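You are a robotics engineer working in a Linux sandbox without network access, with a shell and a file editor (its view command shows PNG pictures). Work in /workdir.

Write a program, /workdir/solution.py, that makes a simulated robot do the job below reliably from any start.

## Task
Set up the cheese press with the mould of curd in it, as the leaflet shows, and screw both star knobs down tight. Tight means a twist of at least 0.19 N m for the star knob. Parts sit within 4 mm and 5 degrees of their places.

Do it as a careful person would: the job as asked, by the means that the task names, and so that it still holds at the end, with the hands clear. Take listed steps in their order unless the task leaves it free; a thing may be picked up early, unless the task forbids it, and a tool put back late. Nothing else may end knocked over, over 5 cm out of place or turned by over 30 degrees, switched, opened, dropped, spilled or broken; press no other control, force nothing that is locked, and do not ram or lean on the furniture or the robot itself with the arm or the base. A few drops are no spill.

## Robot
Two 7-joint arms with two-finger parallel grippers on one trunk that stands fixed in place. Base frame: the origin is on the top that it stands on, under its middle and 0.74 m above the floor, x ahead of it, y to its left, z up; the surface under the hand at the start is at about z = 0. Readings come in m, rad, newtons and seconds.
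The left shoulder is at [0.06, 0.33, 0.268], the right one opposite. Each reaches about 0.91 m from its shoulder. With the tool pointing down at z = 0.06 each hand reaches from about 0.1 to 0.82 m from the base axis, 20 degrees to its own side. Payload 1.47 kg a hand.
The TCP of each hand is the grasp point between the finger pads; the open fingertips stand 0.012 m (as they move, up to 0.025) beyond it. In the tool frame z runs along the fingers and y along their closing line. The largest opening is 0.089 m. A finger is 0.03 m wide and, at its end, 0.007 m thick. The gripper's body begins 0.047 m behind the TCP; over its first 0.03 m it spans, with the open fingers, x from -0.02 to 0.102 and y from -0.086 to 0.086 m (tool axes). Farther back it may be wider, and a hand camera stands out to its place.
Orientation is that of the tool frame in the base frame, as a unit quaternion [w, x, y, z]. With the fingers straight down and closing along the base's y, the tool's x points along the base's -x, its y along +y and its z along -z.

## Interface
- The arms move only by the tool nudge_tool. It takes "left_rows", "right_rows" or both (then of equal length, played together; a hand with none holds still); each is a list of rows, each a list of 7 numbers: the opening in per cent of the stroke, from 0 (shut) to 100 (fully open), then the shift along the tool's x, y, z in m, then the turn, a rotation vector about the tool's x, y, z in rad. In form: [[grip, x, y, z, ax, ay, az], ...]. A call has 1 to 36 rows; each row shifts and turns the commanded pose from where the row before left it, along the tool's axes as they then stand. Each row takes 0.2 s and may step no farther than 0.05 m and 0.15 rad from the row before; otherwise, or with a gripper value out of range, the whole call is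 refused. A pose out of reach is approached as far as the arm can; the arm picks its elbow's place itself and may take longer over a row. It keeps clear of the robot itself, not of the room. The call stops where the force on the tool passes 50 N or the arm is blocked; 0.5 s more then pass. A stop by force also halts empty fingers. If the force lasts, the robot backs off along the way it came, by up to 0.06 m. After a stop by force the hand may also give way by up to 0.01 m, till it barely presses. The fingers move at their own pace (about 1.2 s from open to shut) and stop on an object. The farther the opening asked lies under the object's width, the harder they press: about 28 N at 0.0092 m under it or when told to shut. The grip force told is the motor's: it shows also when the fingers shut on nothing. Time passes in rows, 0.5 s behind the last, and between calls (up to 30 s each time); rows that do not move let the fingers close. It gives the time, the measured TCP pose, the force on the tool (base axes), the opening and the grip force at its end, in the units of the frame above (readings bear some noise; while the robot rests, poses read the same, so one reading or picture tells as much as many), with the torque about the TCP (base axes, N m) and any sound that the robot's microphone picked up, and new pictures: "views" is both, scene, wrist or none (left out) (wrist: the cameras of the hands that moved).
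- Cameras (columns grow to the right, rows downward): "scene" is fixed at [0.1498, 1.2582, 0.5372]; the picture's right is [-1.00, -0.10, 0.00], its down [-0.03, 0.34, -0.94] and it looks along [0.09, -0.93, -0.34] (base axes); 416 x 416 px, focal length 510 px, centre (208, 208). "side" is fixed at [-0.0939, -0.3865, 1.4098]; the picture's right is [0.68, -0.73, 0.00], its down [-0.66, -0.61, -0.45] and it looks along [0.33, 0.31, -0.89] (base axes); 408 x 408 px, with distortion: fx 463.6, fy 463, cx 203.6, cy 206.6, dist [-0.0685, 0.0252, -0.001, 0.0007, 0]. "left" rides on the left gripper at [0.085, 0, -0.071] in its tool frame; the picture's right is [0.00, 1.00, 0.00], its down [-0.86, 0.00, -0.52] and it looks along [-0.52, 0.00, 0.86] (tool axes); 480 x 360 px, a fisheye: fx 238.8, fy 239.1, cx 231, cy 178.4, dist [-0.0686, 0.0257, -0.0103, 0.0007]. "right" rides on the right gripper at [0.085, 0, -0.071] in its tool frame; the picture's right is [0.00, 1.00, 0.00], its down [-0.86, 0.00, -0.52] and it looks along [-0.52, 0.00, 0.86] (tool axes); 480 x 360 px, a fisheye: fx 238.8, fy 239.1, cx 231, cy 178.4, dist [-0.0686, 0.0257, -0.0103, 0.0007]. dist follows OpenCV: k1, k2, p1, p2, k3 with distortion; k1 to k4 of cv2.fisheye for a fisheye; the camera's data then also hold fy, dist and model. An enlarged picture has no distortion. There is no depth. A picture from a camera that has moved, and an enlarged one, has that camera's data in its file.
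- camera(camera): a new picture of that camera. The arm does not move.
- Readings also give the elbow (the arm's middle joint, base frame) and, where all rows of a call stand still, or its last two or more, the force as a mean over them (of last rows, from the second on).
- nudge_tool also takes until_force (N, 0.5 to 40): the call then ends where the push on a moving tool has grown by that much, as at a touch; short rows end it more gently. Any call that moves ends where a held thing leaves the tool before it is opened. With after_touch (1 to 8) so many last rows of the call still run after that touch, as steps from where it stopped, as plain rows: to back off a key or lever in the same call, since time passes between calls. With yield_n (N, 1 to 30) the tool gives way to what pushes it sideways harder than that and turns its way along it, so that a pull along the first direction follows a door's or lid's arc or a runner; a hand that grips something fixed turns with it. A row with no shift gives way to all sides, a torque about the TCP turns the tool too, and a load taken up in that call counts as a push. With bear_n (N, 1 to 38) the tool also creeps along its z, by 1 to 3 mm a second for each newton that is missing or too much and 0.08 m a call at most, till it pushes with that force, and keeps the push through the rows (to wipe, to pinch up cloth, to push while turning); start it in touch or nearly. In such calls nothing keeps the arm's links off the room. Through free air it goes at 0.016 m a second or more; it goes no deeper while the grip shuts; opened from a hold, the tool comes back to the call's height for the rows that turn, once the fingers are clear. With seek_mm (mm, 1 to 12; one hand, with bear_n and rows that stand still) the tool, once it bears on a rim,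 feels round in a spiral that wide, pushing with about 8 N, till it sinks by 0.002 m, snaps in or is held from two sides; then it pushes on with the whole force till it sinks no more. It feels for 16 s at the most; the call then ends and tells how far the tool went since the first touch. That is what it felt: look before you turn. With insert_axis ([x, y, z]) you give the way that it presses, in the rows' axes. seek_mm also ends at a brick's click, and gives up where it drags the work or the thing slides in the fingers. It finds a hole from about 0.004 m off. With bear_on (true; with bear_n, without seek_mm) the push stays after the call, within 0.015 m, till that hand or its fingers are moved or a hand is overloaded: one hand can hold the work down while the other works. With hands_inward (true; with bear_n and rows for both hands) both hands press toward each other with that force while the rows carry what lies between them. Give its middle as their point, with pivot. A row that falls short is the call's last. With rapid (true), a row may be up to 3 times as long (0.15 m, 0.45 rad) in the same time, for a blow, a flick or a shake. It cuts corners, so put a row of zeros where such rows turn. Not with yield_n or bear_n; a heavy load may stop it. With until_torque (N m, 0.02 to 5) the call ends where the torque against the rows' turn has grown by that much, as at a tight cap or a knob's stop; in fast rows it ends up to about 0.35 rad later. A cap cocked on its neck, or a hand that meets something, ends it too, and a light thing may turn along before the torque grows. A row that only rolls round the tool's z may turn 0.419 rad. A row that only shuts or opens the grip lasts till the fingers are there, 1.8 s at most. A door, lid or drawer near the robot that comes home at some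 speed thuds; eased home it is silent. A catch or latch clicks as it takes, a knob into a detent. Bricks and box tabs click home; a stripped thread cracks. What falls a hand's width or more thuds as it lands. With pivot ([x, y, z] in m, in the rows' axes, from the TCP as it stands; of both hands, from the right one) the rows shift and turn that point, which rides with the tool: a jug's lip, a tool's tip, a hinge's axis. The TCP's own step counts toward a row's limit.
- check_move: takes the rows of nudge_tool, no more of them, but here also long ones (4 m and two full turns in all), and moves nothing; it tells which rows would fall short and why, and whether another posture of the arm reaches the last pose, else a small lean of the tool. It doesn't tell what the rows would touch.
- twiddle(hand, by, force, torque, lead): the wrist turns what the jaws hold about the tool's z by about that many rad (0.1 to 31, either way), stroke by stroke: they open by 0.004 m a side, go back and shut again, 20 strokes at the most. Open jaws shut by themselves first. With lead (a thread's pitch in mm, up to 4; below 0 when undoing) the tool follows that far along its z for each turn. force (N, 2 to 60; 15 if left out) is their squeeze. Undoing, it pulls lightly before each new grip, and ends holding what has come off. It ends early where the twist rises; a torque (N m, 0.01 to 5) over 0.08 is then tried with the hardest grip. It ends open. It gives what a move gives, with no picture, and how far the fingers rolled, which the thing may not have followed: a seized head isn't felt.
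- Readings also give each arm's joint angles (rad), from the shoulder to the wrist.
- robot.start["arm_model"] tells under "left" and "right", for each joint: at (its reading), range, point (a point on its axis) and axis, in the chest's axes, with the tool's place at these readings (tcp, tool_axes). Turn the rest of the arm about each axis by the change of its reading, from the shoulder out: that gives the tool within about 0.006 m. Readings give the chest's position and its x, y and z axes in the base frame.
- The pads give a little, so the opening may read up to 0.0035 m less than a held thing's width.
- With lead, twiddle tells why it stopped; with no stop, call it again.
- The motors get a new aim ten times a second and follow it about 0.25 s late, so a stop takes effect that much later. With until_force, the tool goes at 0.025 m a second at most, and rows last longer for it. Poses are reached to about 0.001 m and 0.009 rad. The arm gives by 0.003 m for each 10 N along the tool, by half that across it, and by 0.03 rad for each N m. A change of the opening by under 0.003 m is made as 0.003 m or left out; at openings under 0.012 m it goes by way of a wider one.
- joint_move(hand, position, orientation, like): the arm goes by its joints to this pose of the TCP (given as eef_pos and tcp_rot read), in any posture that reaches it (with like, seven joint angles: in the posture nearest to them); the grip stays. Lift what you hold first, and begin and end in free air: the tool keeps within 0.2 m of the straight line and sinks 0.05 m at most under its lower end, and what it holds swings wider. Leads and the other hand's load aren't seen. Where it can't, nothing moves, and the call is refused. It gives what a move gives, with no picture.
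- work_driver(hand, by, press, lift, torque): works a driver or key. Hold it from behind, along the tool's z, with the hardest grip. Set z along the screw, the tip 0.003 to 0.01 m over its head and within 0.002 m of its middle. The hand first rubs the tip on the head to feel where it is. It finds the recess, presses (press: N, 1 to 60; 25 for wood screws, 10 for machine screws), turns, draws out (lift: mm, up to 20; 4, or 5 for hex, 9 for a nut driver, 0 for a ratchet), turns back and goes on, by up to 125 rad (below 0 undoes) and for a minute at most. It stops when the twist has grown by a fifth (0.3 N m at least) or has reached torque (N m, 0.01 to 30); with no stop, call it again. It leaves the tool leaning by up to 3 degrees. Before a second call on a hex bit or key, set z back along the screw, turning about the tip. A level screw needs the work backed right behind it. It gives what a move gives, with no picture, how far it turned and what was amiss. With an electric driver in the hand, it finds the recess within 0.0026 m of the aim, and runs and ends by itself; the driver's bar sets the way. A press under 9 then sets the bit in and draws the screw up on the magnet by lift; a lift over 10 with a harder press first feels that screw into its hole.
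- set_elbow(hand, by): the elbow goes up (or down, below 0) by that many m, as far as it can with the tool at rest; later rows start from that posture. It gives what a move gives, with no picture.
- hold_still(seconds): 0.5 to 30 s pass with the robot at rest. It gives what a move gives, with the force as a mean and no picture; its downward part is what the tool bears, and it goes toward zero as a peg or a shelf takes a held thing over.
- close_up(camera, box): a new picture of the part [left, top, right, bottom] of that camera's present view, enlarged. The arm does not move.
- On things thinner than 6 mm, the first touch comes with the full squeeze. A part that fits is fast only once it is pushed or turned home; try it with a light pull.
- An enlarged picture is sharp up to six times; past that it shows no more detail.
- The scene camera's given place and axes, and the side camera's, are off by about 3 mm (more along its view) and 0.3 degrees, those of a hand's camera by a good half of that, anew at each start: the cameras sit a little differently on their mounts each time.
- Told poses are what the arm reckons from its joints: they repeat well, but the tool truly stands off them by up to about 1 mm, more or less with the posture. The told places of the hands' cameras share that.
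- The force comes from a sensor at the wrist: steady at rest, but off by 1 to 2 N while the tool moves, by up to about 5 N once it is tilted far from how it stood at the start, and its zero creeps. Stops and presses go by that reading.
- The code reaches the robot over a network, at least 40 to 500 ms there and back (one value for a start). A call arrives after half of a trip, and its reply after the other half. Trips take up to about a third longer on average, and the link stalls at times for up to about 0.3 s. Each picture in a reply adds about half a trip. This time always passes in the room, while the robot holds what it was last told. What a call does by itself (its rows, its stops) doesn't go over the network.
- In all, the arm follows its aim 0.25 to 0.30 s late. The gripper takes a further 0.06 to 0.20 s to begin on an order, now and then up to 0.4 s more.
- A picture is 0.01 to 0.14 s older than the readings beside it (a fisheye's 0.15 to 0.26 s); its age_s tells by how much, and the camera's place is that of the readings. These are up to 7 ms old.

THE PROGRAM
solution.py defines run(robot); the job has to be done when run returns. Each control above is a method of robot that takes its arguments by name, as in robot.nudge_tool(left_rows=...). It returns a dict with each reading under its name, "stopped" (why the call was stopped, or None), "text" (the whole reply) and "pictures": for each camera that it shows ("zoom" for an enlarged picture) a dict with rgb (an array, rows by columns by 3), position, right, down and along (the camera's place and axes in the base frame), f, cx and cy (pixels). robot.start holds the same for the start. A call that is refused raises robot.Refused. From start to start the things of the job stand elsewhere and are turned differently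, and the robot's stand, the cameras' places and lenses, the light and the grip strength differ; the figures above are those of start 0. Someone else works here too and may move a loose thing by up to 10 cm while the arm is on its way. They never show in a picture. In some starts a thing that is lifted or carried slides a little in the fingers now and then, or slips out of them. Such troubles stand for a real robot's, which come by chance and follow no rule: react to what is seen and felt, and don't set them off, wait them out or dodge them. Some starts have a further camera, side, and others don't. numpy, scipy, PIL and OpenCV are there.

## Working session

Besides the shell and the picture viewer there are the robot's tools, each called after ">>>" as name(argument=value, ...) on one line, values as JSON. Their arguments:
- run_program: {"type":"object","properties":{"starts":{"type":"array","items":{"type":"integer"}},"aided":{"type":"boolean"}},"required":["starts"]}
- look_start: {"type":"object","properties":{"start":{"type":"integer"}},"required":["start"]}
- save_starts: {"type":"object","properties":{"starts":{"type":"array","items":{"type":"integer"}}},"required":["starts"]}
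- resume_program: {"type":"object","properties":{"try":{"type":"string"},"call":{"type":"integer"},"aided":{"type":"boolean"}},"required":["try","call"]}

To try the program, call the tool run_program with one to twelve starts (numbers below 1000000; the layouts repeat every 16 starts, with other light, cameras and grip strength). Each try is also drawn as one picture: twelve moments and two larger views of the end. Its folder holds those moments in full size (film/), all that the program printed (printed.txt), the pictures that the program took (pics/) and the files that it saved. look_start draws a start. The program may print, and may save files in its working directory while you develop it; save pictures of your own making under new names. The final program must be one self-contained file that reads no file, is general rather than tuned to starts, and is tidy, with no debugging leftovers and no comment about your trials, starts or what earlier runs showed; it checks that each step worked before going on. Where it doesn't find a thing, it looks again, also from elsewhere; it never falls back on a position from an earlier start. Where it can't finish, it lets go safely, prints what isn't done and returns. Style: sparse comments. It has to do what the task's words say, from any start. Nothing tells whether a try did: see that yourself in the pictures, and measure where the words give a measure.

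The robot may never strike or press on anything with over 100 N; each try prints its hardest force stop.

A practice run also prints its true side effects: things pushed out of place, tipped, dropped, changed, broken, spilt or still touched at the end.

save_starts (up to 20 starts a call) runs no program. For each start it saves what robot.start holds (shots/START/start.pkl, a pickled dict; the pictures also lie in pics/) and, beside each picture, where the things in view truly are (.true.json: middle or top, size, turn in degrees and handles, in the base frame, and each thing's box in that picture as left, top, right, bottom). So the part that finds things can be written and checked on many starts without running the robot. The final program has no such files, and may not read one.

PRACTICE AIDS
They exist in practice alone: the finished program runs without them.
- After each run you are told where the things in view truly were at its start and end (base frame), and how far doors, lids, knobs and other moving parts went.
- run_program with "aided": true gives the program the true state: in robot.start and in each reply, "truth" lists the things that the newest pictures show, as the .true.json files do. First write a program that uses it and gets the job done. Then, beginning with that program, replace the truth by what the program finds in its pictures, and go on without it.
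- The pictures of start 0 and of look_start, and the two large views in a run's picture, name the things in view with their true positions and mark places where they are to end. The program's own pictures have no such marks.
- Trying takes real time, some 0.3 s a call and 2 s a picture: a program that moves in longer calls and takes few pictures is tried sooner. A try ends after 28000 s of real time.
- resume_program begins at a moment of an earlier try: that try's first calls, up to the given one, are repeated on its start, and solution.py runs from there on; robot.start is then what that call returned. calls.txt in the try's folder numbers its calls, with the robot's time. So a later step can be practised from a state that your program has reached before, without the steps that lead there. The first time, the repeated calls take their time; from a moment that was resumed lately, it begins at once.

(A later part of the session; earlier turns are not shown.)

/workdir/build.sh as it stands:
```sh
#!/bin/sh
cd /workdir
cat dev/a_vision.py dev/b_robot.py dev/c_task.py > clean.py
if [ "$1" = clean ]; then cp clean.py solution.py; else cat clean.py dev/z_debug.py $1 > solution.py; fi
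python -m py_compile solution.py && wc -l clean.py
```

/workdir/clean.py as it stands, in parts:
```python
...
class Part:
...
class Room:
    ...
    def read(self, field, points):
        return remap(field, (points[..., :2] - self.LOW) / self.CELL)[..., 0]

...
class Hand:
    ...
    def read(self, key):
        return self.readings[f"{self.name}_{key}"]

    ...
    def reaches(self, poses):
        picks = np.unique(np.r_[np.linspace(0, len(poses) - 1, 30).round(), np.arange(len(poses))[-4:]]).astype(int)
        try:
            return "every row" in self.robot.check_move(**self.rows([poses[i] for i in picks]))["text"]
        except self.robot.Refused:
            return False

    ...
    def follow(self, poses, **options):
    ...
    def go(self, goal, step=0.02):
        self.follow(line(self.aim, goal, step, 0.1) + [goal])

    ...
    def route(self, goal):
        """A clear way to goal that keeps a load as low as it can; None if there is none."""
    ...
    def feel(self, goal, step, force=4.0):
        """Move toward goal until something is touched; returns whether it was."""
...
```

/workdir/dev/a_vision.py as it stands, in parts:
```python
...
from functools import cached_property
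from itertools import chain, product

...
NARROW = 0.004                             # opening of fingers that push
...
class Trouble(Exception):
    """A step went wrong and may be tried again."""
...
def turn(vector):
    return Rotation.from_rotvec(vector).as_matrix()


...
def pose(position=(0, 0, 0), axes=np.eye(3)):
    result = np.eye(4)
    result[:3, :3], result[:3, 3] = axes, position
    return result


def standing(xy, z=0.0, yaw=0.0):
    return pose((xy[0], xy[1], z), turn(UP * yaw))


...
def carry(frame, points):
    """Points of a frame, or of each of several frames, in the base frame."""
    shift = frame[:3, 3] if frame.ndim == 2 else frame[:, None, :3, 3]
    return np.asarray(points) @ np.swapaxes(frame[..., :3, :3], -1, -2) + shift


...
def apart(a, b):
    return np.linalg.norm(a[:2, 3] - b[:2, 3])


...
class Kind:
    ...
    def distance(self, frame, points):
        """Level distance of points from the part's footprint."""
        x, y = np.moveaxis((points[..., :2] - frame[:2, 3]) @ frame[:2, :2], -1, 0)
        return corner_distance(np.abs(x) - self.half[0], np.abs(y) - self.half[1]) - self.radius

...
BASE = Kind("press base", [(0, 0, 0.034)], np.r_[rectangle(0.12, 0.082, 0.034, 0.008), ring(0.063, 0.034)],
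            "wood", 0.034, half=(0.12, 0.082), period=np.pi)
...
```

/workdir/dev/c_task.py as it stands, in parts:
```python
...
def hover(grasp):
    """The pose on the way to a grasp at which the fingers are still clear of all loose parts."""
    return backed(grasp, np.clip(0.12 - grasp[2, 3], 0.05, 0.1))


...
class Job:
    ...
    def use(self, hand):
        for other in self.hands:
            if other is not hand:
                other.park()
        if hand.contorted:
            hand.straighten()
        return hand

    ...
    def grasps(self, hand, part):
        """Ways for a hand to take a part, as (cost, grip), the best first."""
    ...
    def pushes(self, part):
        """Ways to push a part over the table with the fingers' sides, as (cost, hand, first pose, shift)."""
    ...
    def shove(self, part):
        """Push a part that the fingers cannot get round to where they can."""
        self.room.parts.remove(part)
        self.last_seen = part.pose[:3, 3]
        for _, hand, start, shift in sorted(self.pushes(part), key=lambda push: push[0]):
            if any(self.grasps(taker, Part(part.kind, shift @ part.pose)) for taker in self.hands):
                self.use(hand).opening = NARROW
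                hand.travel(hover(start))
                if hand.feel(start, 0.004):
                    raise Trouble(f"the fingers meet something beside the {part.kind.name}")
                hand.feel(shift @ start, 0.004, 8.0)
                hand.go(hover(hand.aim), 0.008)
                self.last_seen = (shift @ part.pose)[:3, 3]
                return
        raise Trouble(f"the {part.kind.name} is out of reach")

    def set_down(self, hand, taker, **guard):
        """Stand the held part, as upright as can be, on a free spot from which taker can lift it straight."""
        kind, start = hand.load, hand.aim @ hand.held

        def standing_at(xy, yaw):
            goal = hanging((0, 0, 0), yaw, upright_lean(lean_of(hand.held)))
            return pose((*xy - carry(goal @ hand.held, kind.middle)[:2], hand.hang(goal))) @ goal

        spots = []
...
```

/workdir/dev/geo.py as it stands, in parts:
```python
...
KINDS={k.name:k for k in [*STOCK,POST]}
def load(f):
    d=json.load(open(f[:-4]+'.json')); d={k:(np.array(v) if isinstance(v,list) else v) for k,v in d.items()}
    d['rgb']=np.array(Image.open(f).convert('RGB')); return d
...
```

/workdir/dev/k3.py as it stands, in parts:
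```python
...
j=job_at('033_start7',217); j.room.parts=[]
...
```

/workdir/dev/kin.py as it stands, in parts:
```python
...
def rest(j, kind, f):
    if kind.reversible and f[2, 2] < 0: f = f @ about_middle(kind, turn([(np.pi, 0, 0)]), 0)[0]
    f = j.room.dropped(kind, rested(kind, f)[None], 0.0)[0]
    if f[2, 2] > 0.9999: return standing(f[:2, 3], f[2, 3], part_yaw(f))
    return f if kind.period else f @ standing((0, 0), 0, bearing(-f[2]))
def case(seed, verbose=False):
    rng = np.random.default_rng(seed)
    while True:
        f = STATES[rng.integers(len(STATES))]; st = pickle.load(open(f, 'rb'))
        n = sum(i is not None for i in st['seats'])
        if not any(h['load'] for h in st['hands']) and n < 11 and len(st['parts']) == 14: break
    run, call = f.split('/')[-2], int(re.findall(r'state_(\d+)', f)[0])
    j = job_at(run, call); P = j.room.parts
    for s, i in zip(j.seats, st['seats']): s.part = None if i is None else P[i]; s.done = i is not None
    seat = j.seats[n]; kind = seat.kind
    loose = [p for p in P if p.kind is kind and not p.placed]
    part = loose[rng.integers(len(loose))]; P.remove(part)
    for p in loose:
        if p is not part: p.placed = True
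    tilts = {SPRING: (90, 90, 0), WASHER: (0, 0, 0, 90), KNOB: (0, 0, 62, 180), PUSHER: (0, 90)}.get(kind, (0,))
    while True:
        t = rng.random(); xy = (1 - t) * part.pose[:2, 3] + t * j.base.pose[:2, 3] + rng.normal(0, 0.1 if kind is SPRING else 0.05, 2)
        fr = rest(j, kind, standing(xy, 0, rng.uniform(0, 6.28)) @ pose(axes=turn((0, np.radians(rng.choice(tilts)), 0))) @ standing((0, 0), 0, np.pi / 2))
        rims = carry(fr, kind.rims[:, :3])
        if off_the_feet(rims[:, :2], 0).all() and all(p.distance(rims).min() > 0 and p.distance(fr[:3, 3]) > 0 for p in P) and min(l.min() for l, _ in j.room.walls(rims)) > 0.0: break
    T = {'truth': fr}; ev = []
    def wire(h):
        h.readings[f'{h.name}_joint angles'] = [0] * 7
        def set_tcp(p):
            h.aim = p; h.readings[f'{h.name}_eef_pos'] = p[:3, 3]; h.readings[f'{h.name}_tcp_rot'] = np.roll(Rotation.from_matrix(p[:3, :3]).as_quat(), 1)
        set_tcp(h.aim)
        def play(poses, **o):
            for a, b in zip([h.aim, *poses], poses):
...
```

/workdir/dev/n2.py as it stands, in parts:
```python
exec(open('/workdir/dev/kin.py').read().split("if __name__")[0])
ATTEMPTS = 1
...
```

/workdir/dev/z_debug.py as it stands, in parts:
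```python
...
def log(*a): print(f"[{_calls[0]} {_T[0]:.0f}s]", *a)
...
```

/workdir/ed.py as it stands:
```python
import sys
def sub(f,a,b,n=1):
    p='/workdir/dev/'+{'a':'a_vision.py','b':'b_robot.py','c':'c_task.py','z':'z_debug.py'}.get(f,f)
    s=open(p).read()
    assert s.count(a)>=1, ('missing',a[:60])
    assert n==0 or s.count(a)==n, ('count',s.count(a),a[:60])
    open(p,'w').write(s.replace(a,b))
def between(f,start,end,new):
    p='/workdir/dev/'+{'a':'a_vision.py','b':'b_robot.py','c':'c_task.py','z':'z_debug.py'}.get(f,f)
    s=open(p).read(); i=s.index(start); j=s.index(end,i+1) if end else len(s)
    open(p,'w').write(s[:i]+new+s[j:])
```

```bash
cd /workdir && python - <<'E'
s = open('dev/kin.py').read()
s = s.replace("n < 11 and len(st['parts']) == 14: break", "n < 11 and len(st['parts']) == 14 and (seed < 100000 or n in (5, 6)): break")
s = s.replace("        rims = carry(fr, kind.rims[:, :3])\n", """        if seed >= 100000:
            k = rng.integers(4); half = (0.12, 0.082)[k % 2]; other = (0.082, 0.12)[k % 2]
            f0 = j.base.pose @ standing((0, 0), 0, k * np.pi / 2) @ pose((half + 0.011 + rng.uniform(0.0002, 0.003), rng.uniform(-other, other), 0))
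            if np.linalg.norm(f0[:2, 3] - part.pose[:2, 3]) > apart(j.base.pose, part.pose): continue
            fr = rest(j, kind, f0 @ pose(axes=turn((np.pi / 2, 0, 0))) @ pose(-kind.middle))
        rims = carry(fr, kind.rims[:, :3])
""")
open('dev/kin.py', 'w').write(s)
E
time timeout 570 python dev/kin.py 100000 100150 > /tmp/kin3.txt; cut -c1-200 /tmp/kin3.txt
```

```text
100008 False 040_start124 229 press spring [0.299, 0.244] hunt90 hunt90 hunt90 hunt90 hunt90 hunt90 hunt90 hunt90 {'the press spring is out of reach': 8}
100009 False 043_start139 284 press spring [0.269, 0.187] hunt90 hunt90 hunt90 hunt90 hunt90 hunt90 hunt90 hunt90 {'the press spring is out of reach': 8}
100016 True 043_start132 254 press spring [0.355, 0.033] hunt90 hunt90 shove hunt90 takel takel {'the left hand finds no clear way': 1}
100018 False 043_start159 205 press spring [0.308, 0.228] hunt90 hunt90 hunt90 hunt90 hunt90 hunt90 hunt90 hunt90 {'the press spring is out of reach': 8}
100020 False 043_start139 258 press spring [0.262, 0.089] hunt90 hunt90 hunt90 hunt90 hunt90 hunt90 hunt90 hunt90 {'the press spring is out of reach': 8}
100022 False 043_start134 320 press spring [0.247, -0.076] hunt90 hunt90 hunt90 hunt90 hunt90 hunt90 hunt90 hunt90 {'the left hand finds no clear way': 8}
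100027 True 043_start132 254 press spring [0.419, 0.031] hunt90 hunt90 shove hunt90 takel takel {'the left hand finds no clear way': 1}
100029 False 043_start140 238 press spring [0.215, 0.196] hunt90 hunt90 hunt90 hunt90 hunt90 hunt90 hunt90 hunt90 {'the press spring is out of reach': 8}
100042 False 053_start156 250 press spring [0.231, 0.238] hunt90 hunt90 hunt90 hunt90 hunt90 hunt90 hunt90 hunt90 {'the press spring is out of reach': 8}
100044 False 043_start134 320 press spring [0.246, -0.156] hunt90 hunt90 hunt90 hunt90 hunt90 hunt90 hunt90 hunt90 {'the press spring is out of reach': 8}
100048 False 053_start150 395 press spring [0.249, -0.16] hunt90 hunt90 hunt90 hunt90 hunt90 hunt90 hunt90 hunt90 {'the press spring is out of reach': 8}
100051 False 053_start150 299 press spring [0.258, -0.196] hunt90 hunt90 hunt90 hunt90 hunt90 hunt90 hunt90 hunt90 {'the press spring is out of reach': 8}
100057 False 040_start123 393 press spring [0.378, 0.193] hunt90 hunt90 hunt90 hunt90 hunt90 hunt90 hunt90 hunt90 {'the right hand finds no clear way': 8}
100061 True 043_start132 254 press spring [0.325, 0.033] hunt90 hunt90 shove hunt90 takel takel {'the left hand finds no clear way': 1}
100064 False 043_start159 205 press spring [0.322, 0.241] hunt90 hunt90 hunt90 hunt90 hunt90 hunt90 hunt90 hunt90 {'the press spring is out of reach': 8}
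100070 True 053_start154 236 press spring [0.292, 0.046] hunt90 hunt90 shove hunt90 taker taker {'the left hand finds no clear way': 1}
100071 False 040_start124 229 press spring [0.211, 0.234] hunt90 hunt90 hunt90 hunt90 hunt90 hunt90 hunt90 hunt90 {'the press spring is out of reach': 8}
100072 False 053_start150 369 press spring [0.245, -0.149] hunt90 hunt90 hunt90 hunt90 hunt90 hunt90 hunt90 hunt90 {'the press spring is out of reach': 8}
100074 False 043_start140 214 press spring [0.223, 0.094] hunt90 hunt90 hunt90 hunt90 hunt90 hunt90 hunt90 hunt90 {'the press spring is out of reach': 8}
100081 False 053_start156 250 press spring [0.247, 0.239] hunt90 hunt90 hunt90 hunt90 hunt90 hunt90 hunt90 hunt90 {'the press spring is out of reach': 8}
100084 False 043_start134 279 press spring [0.24, -0.131] hunt90 hunt90 hunt90 hunt90 hunt90 hunt90 hunt90 hunt90 {'the press spring is out of reach': 8}
100096 True 053_start154 257 press spring [0.341, 0.045] hunt90 hunt90 shove hunt90 takel takel {'the left hand finds no clear way': 1}
100098 False 053_start149 292 press spring [0.253, 0.127] hunt90 hunt90 hunt90 hunt90 hunt90 hunt90 hunt90 hunt90 {'the press spring is out of reach': 8}
100111 False 043_start140 214 press spring [0.215, 0.178] hunt90 hunt90 hunt90 hunt90 hunt90 hunt90 hunt90 hunt90 {'the press spring is out of reach': 8}
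100108 False 043_start132 254 press spring [0.275, -0.123] hunt90 hunt90 hunt90 hunt90 hunt90 hunt90 hunt90 hunt90 {'the press spring is out of reach': 8}
100112 False 040_start126 238 press spring [0.257, 0.098] hunt90 hunt90 hunt90 hunt90 hunt90 hunt90 hunt90 hunt90 {'the press spring is out of reach': 8}
100113 False 053_start150 369 press spring [0.285, -0.067] hunt90 hunt90 hunt90 hunt90 hunt90 hunt90 hunt90 hunt90 {'the left hand finds no clear way': 8}
100124 False 040_start126 238 press spring [0.263, 0.188] hunt90 hunt90 hunt90 hunt90 hunt90 hunt90 hunt90 hunt90 {'the press spring is out of reach': 8}
100127 False 043_start159 185 press spring [0.357, 0.27] hunt90 hunt90 hunt90 hunt90 hunt90 hunt90 hunt90 hunt90 {'the press spring is out of reach': 8}
100126 False 040_start129 296 press spring [0.294, 0.079] hunt90 hunt90 hunt90 hunt90 hunt90 hunt90 hunt90 hunt90 {'the press spring is out of reach': 8}
100133 True 053_start154 257 press spring [0.327, 0.044] hunt90 hunt90 shove hunt90 takel takel {'the left hand finds no clear way': 1}
100140 False 043_start142 254 press spring [0.261, 0.176] hunt90 hunt90 hunt90 hunt90 hunt90 hunt90 hunt90 hunt90 {'the press spring is out of reach': 8}
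100141 False 043_start135 230 press spring [0.394, 0.064] hunt90 hunt90 hunt90 hunt90 hunt90 hunt90 hunt90 hunt90 {'the right hand finds no clear way': 8}
100147 False 043_start140 238 press spring [0.226, 0.089] hunt90 hunt90 hunt90 hunt90 hunt90 hunt90 hunt90 hunt90 {'the press spring is out of reach': 8}
100149 True 053_start154 257 press spring [0.264, 0.045] hunt90 hunt90 shove hunt90 takel takel {'the left hand finds no clear way': 1}
done 150
real	3m45.803s
user	7m25.835s
sys	0m0.796s
```

```bash
cd /workdir && cat > dev/n3.py <<'E'
exec(open('/workdir/dev/geo.py').read())
out = []
for d in sorted(glob.glob('/workdir/runs/0[2-5]*')):
    if not os.path.exists(d + '/log.txt') or int(d.split('/')[-1][:3]) not in (27, 34, 36, 37, 38, 40, 43, 53): continue
    S = sorted(glob.glob(d + '/state_*.pkl'), key=lambda f: int(re.findall(r'state_(\d+)', f)[0]))
    if not S: continue
    st = pickle.load(open(S[0], 'rb')); base = Part(BASE, st['parts'][st['posts'][0]][1])
    for m in re.finditer(r'HUNTED (.*?) \[(.*?)\] axis \[(.*?)\] seated (\w+)', open(d + '/log.txt').read()):
        p = np.array(m[2].split(), float); ax = np.array(m[3].split(), float); k = KINDS[m[1]]
        mid = p[:3] / 1000 + ax * k.height / 2
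        out.append((m[1], round(1000 * float(base.distance(mid) - k.radius)), round(p[2]), round(p[4]), d.split('/')[-1]))
for o in sorted(out): 
    if '148' not in o[-1]: print(*o)
E
sed -i '1i import os' dev/n3.py; python dev/n3.py | awk '{k=$1" "$2; a[k]=a[k]" "$3"/"$4"/"$5} END {for (k in a) print k":"a[k]}'
```

```text
thrust washer: 50/0/0 51/0/0 51/0/0 51/3/13 51/4/15 55/4/14 56/0/0 59/3/13 167/0/0 167/0/0 167/0/0 168/0/0 215/0/0 223/0/0 258/0/0
press spring: 29/0/0 33/0/0 48/0/0 53/11/90 75/11/90 103/0/0 140/0/0 142/0/0 163/11/90 178/11/90 249/11/90 324/0/0 444/0/0
press bar: -79/181/4 40/0/0 42/0/0 56/0/0 73/0/0 85/1/4 96/4/7
follower disc: -7/27/14 14/0/0 82/0/0 94/0/0 157/0/0 163/0/0 238/0/0
whey dish: 43/0/0 66/0/0 70/0/0 96/0/0
star knob: 182/0/0 184/0/0 237/0/0 263/0/0
pusher block: 272/0/0 292/0/0
curd mould: 111/0/0 135/0/0 142/0/0 250/0/0
```

```bash
cd /workdir && python - <<'E'
from ed import *
between('c','''        for _, hand, start, shift in sorted(self.pushes(part), key=lambda push: push[0]):''','''    def set_down(''','''        pushes = (push for push in sorted(self.pushes(part), key=lambda push: push[0])
                  if any(self.grasps(taker, Part(part.kind, push[3] @ part.pose)) for taker in self.hands))
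        for _, hand, start, shift in islice(pushes, 16):
            self.use(hand).opening = NARROW
            poses = hand.route(hover(start))
            if poses and hand.reaches(poses + [start, shift @ start]):
                hand.follow(poses)
                if hand.feel(start, 0.004):
                    raise Trouble(f"the fingers meet something beside the {part.kind.name}")
                hand.feel(shift @ start, 0.004, 8.0)
                hand.go(hover(hand.aim), 0.008)
                self.last_seen = (shift @ part.pose)[:3, 3]
                return
        raise Trouble(f"the {part.kind.name} is out of reach")

''')
sub('a','from itertools import chain, product','from itertools import chain, islice, product')
E
./build.sh; awk -F'[][ ]' '$2>=225 && $2<=312' runs/053_start150/log.txt | grep -v "settle\|breed" | grep -v "match.*press bar 0.[0-5]" | cut -c1-190
```

```text
1780 clean.py
[225 374s] match 79 pusher block 0.79 [ 381.14 -141.92   98.    104.02    0.  ] d [0.67 0.19 0.  ]
[226 374s] match 80 post 0.97 [ 295.44 -163.18    0.     13.84    0.  ] d [ 0.54 -0.39  0.  ]
[227 374s] match 81 post 1.00 [ 465.53 -120.99    0.     13.84    0.  ] d [-0.26 -0.32  0.  ]
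[227 374s] CENTRED [ 380.47 -142.11   98.    104.02    0.  ]
[231 379s] match 82 press bar 1.00 [ 176.37 -115.57    0.     84.6     0.  ] d [ 1.38 -0.54  0.  ]
[234 385s] feel False foot [179.8  -82.1   27.9   84.41   0.16] err [0.3 0.6 0.6] rot [ 3. -0. -3.] F [ 0.  -0.2  0. ] w 0.054 gf 0.1
[235 387s] fingers 0.024 err [0.2 0.5 0.6] rot [ 3. -0. -3.] F [ 0.1 -0.2  0. ] w 0.0361 gf 20.1
[236 389s] TOOK right press bar lean 0 held [-33.6131  -0.      27.8052] q [ 0.873 -0.264  0.293  2.937  0.175  0.459 -0.473]
[237 389s] route right press bar to [ 249.81 -230.54  277.81   13.84    0.  ] (18, [59, 73, 108, 148, 186, 224, 264, 266, 277])
[239 394s] match 83 post 0.99 [ 295.   -163.55    0.     13.84    0.  ] d [ 0.1  -0.77  0.  ]
[240 394s] route right press bar to [ 420.69 -188.43  277.81   13.84    0.  ] (10, [277, 277, 277, 277, 277, 277, 277, 277, 277, 277])
[242 397s] match 84 post 0.94 [ 465.78 -121.07    0.     13.84    0.  ] d [-0.01 -0.4   0.  ]
[243 397s] match 85 press bar 0.72 [ 388.1  -195.86  249.39   14.09    0.22] d [ 0.16 -0.21  0.35]
[243 397s] match 86 press bar 0.72 [ 388.04 -195.87  249.29   14.09    0.21] d [ 0.09 -0.21  0.45]
[243 397s] match 87 press bar 0.72 [ 387.89 -195.9   249.05   14.09    0.21] d [-0.05 -0.23 -4.31]
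[243 397s] match 88 press bar 0.61 [ 389.11 -194.33  242.24   13.34    3.88] d [ 1.51 -1.46 -2.5 ]
[243 397s] held True [-33.4575  -0.2073  28.157 ] axis [ 0.0004 -0.0001 -1.    ] err [-0.1  0.2 -0.1] rot [ 4. -3.  3.] F [-0.1  0.  -0.8] w 0.0361 gf 19.0
[247 406s] feel False foot [ 380.65 -142.48  214.31   14.26    0.14] err [0.3 0.  0.2] rot [-0.  2.  5.] F [ 0.   0.3 -0.8] w 0.0361 gf 20.1
[249 421s] SHORT right [ 416.3  -133.5   186.2    14.25    0.72] for [ 412.91 -134.52  177.17   13.84    0.03] [0.354, -0.169, 0.147, 2.351, 0.03, 0.946, 0.234]
[250 424s] feel False foot [ 381.66 -141.78  149.04   14.02    0.11] err [1.3 0.5 0. ] rot [2. 1. 1.] F [ 4.7  0.2 14.2] w 0.0356 gf 20.0
[251 426s] fingers 0.044 err [ 1.3  0.5 -0.1] rot [2. 3. 1.] F [-0.1 -0.1  0.1] w 0.0437 gf 0.0
[252 429s] SHORT right [ 409.6  -135.8   237.8    13.44    0.77] for [ 412.89 -134.53  247.17   13.84    0.03] [0.351, -0.23, 0.147, 2.25, 0.035, 1.131, 0.244]
[254 430s] TROUBLE the press bar is not seen in its place
[263 440s] match 93 press base 0.70 [ 379.95 -142.73    0.     13.91    0.  ] d [-0.58 -1.38  0.  ]
[263 440s] ### RELOCATED [ 380.35 -141.73    0.     13.84    0.  ] [False, False]
[272 452s] HUNTED press bar [ 379.64 -144.44  180.56   14.49    3.53] axis [0.0482 0.0383 0.9981] seated False
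[275 463s] elbow [-0.243 -1.098 -0.443  2.258 -0.412  1.908 -0.871] [-0.948 -0.904 -0.18   2.292 -0.138  1.745 -1.353] err [-0.8 -0.3 -2.9] rot [-5. -3.  0.] F [ 0.3 -0.1  0.4] w 0.03 gf 0.1
[281 478s] feel False foot [ 412.4  -135.8   205.7    14.56    3.72] err [-0.5 -0.7 -0.2] rot [-4.  1.  1.] F [0.2 0.1 0.4] w 0.054 gf 0.0
[282 480s] fingers 0.024 err [-0.7  1.2 -0.4] rot [-0.  1. -1.] F [-1.7  3.9  0.9] w 0.0364 gf 20.5
[283 482s] TOOK left press bar lean 0 held [-32.6628  -0.      26.9132] q [-1.33  -0.995  1.621  1.48   1.044  1.607  0.593]
[284 484s] elbow [-1.33  -0.995  1.621  1.48   1.044  1.607  0.593] [-1.712 -0.466  2.47   1.543  0.36   1.246  0.941] err [-0.3  0.3 -0.8] rot [ 1. -7. -5.] F [-2.6  1.8 -2.3] w 0.0361 gf 1
[285 484s] route left press bar to [ 340.1   -95.79  276.91 -166.16    0.  ] (28, [245, 268, 268, 268, 268, 268, 285, 306, 289, 276])
[287 490s] match 100 post 0.97 [ 294.66 -162.97    0.     13.84    0.  ] d [-0.34  0.58  0.  ]
[288 490s] route left press bar to [ 510.88  -53.31  276.91 -166.16    0.  ] (12, [276, 276, 276, 276, 276, 276, 290, 303, 310, 310, 293, 276])
[290 494s] match 101 post 0.97 [ 465.42 -120.56    0.     13.84    0.  ] d [-0.36  0.51  0.  ]
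[291 494s] match 102 press bar 0.68 [ 542.54  -45.77  251.14 -166.46    0.26] d [ 0.02 -0.55 -0.83]
[291 494s] match 103 press bar 0.70 [ 542.13  -45.87  251.3  -166.56    0.53] d [ 0.45 -0.55 -0.99]
[291 494s] match 104 press bar 0.70 [ 542.21  -45.85  250.94 -166.55    0.57] d [ 0.35 -0.57 -5.63]
[291 494s] held True [-32.6394  -0.5492  26.0868] axis [-0.0016 -0.0001 -1.    ] err [-0.2  0.2  0.1] rot [-3. -4.  1.] F [ 0.1 -0.1 -0.3] w 0.0361 gf 20.2
[294 503s] feel False foot [ 380.13 -142.24  213.77 -166.11    0.12] err [ 0.1 -0.4 -0.2] rot [-2. -1. -1.] F [ 0.3  0.  -0.6] w 0.0361 gf 20.5
[296 518s] feel False foot [ 381.36 -142.11  150.17 -165.99    0.37] err [ 1.2 -0.4  1. ] rot [ 1. -6.  1.] F [-0.8  0.7  3.7] w 0.0361 gf 20.2
[297 519s] fingers 0.044 err [ 1.1 -0.7 -0.8] rot [ 1. -6.  1.] F [ 0.1 -0.2  0.3] w 0.0445 gf 0.1
[299 522s] match 109 press bar 0.82 [ 379.85 -142.25  150.   -165.91    0.  ] d [-0.19 -0.49  0.  ]
[299 522s] === FITTED press bar [ 380.04 -141.76  150.   -166.05    0.  ] rel base [ -0.3071   0.0366 150.    ]
[302 531s] unwind left [ 0.642 -0.223  0.215  1.717  0.051  1.642 -0.047]
[305 540s] elbow [-0.407 -1.091 -0.429  2.4   -0.384  1.78  -0.972] [-0.983 -0.941 -0.168  2.426 -0.136  1.653 -1.367] err [ 1.6 -0.1 -1.4] rot [4. 1. 4.] F [-0.1 -0.1 -0.3] w 0.03 gf 0.2
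[309 549s] match 110 press spring 1.00 [189.42  78.04   0.     0.     0.  ] d [-1.47  0.01  0.  ]
[312 555s] feel False foot [189.7   78.6   28.1   74.89   0.  ] err [ 0.3  0.6 -0.9] rot [ 0. -0. -2.] F [ 0.2 -0.7 -0.2] w 0.04 gf 0.0
```

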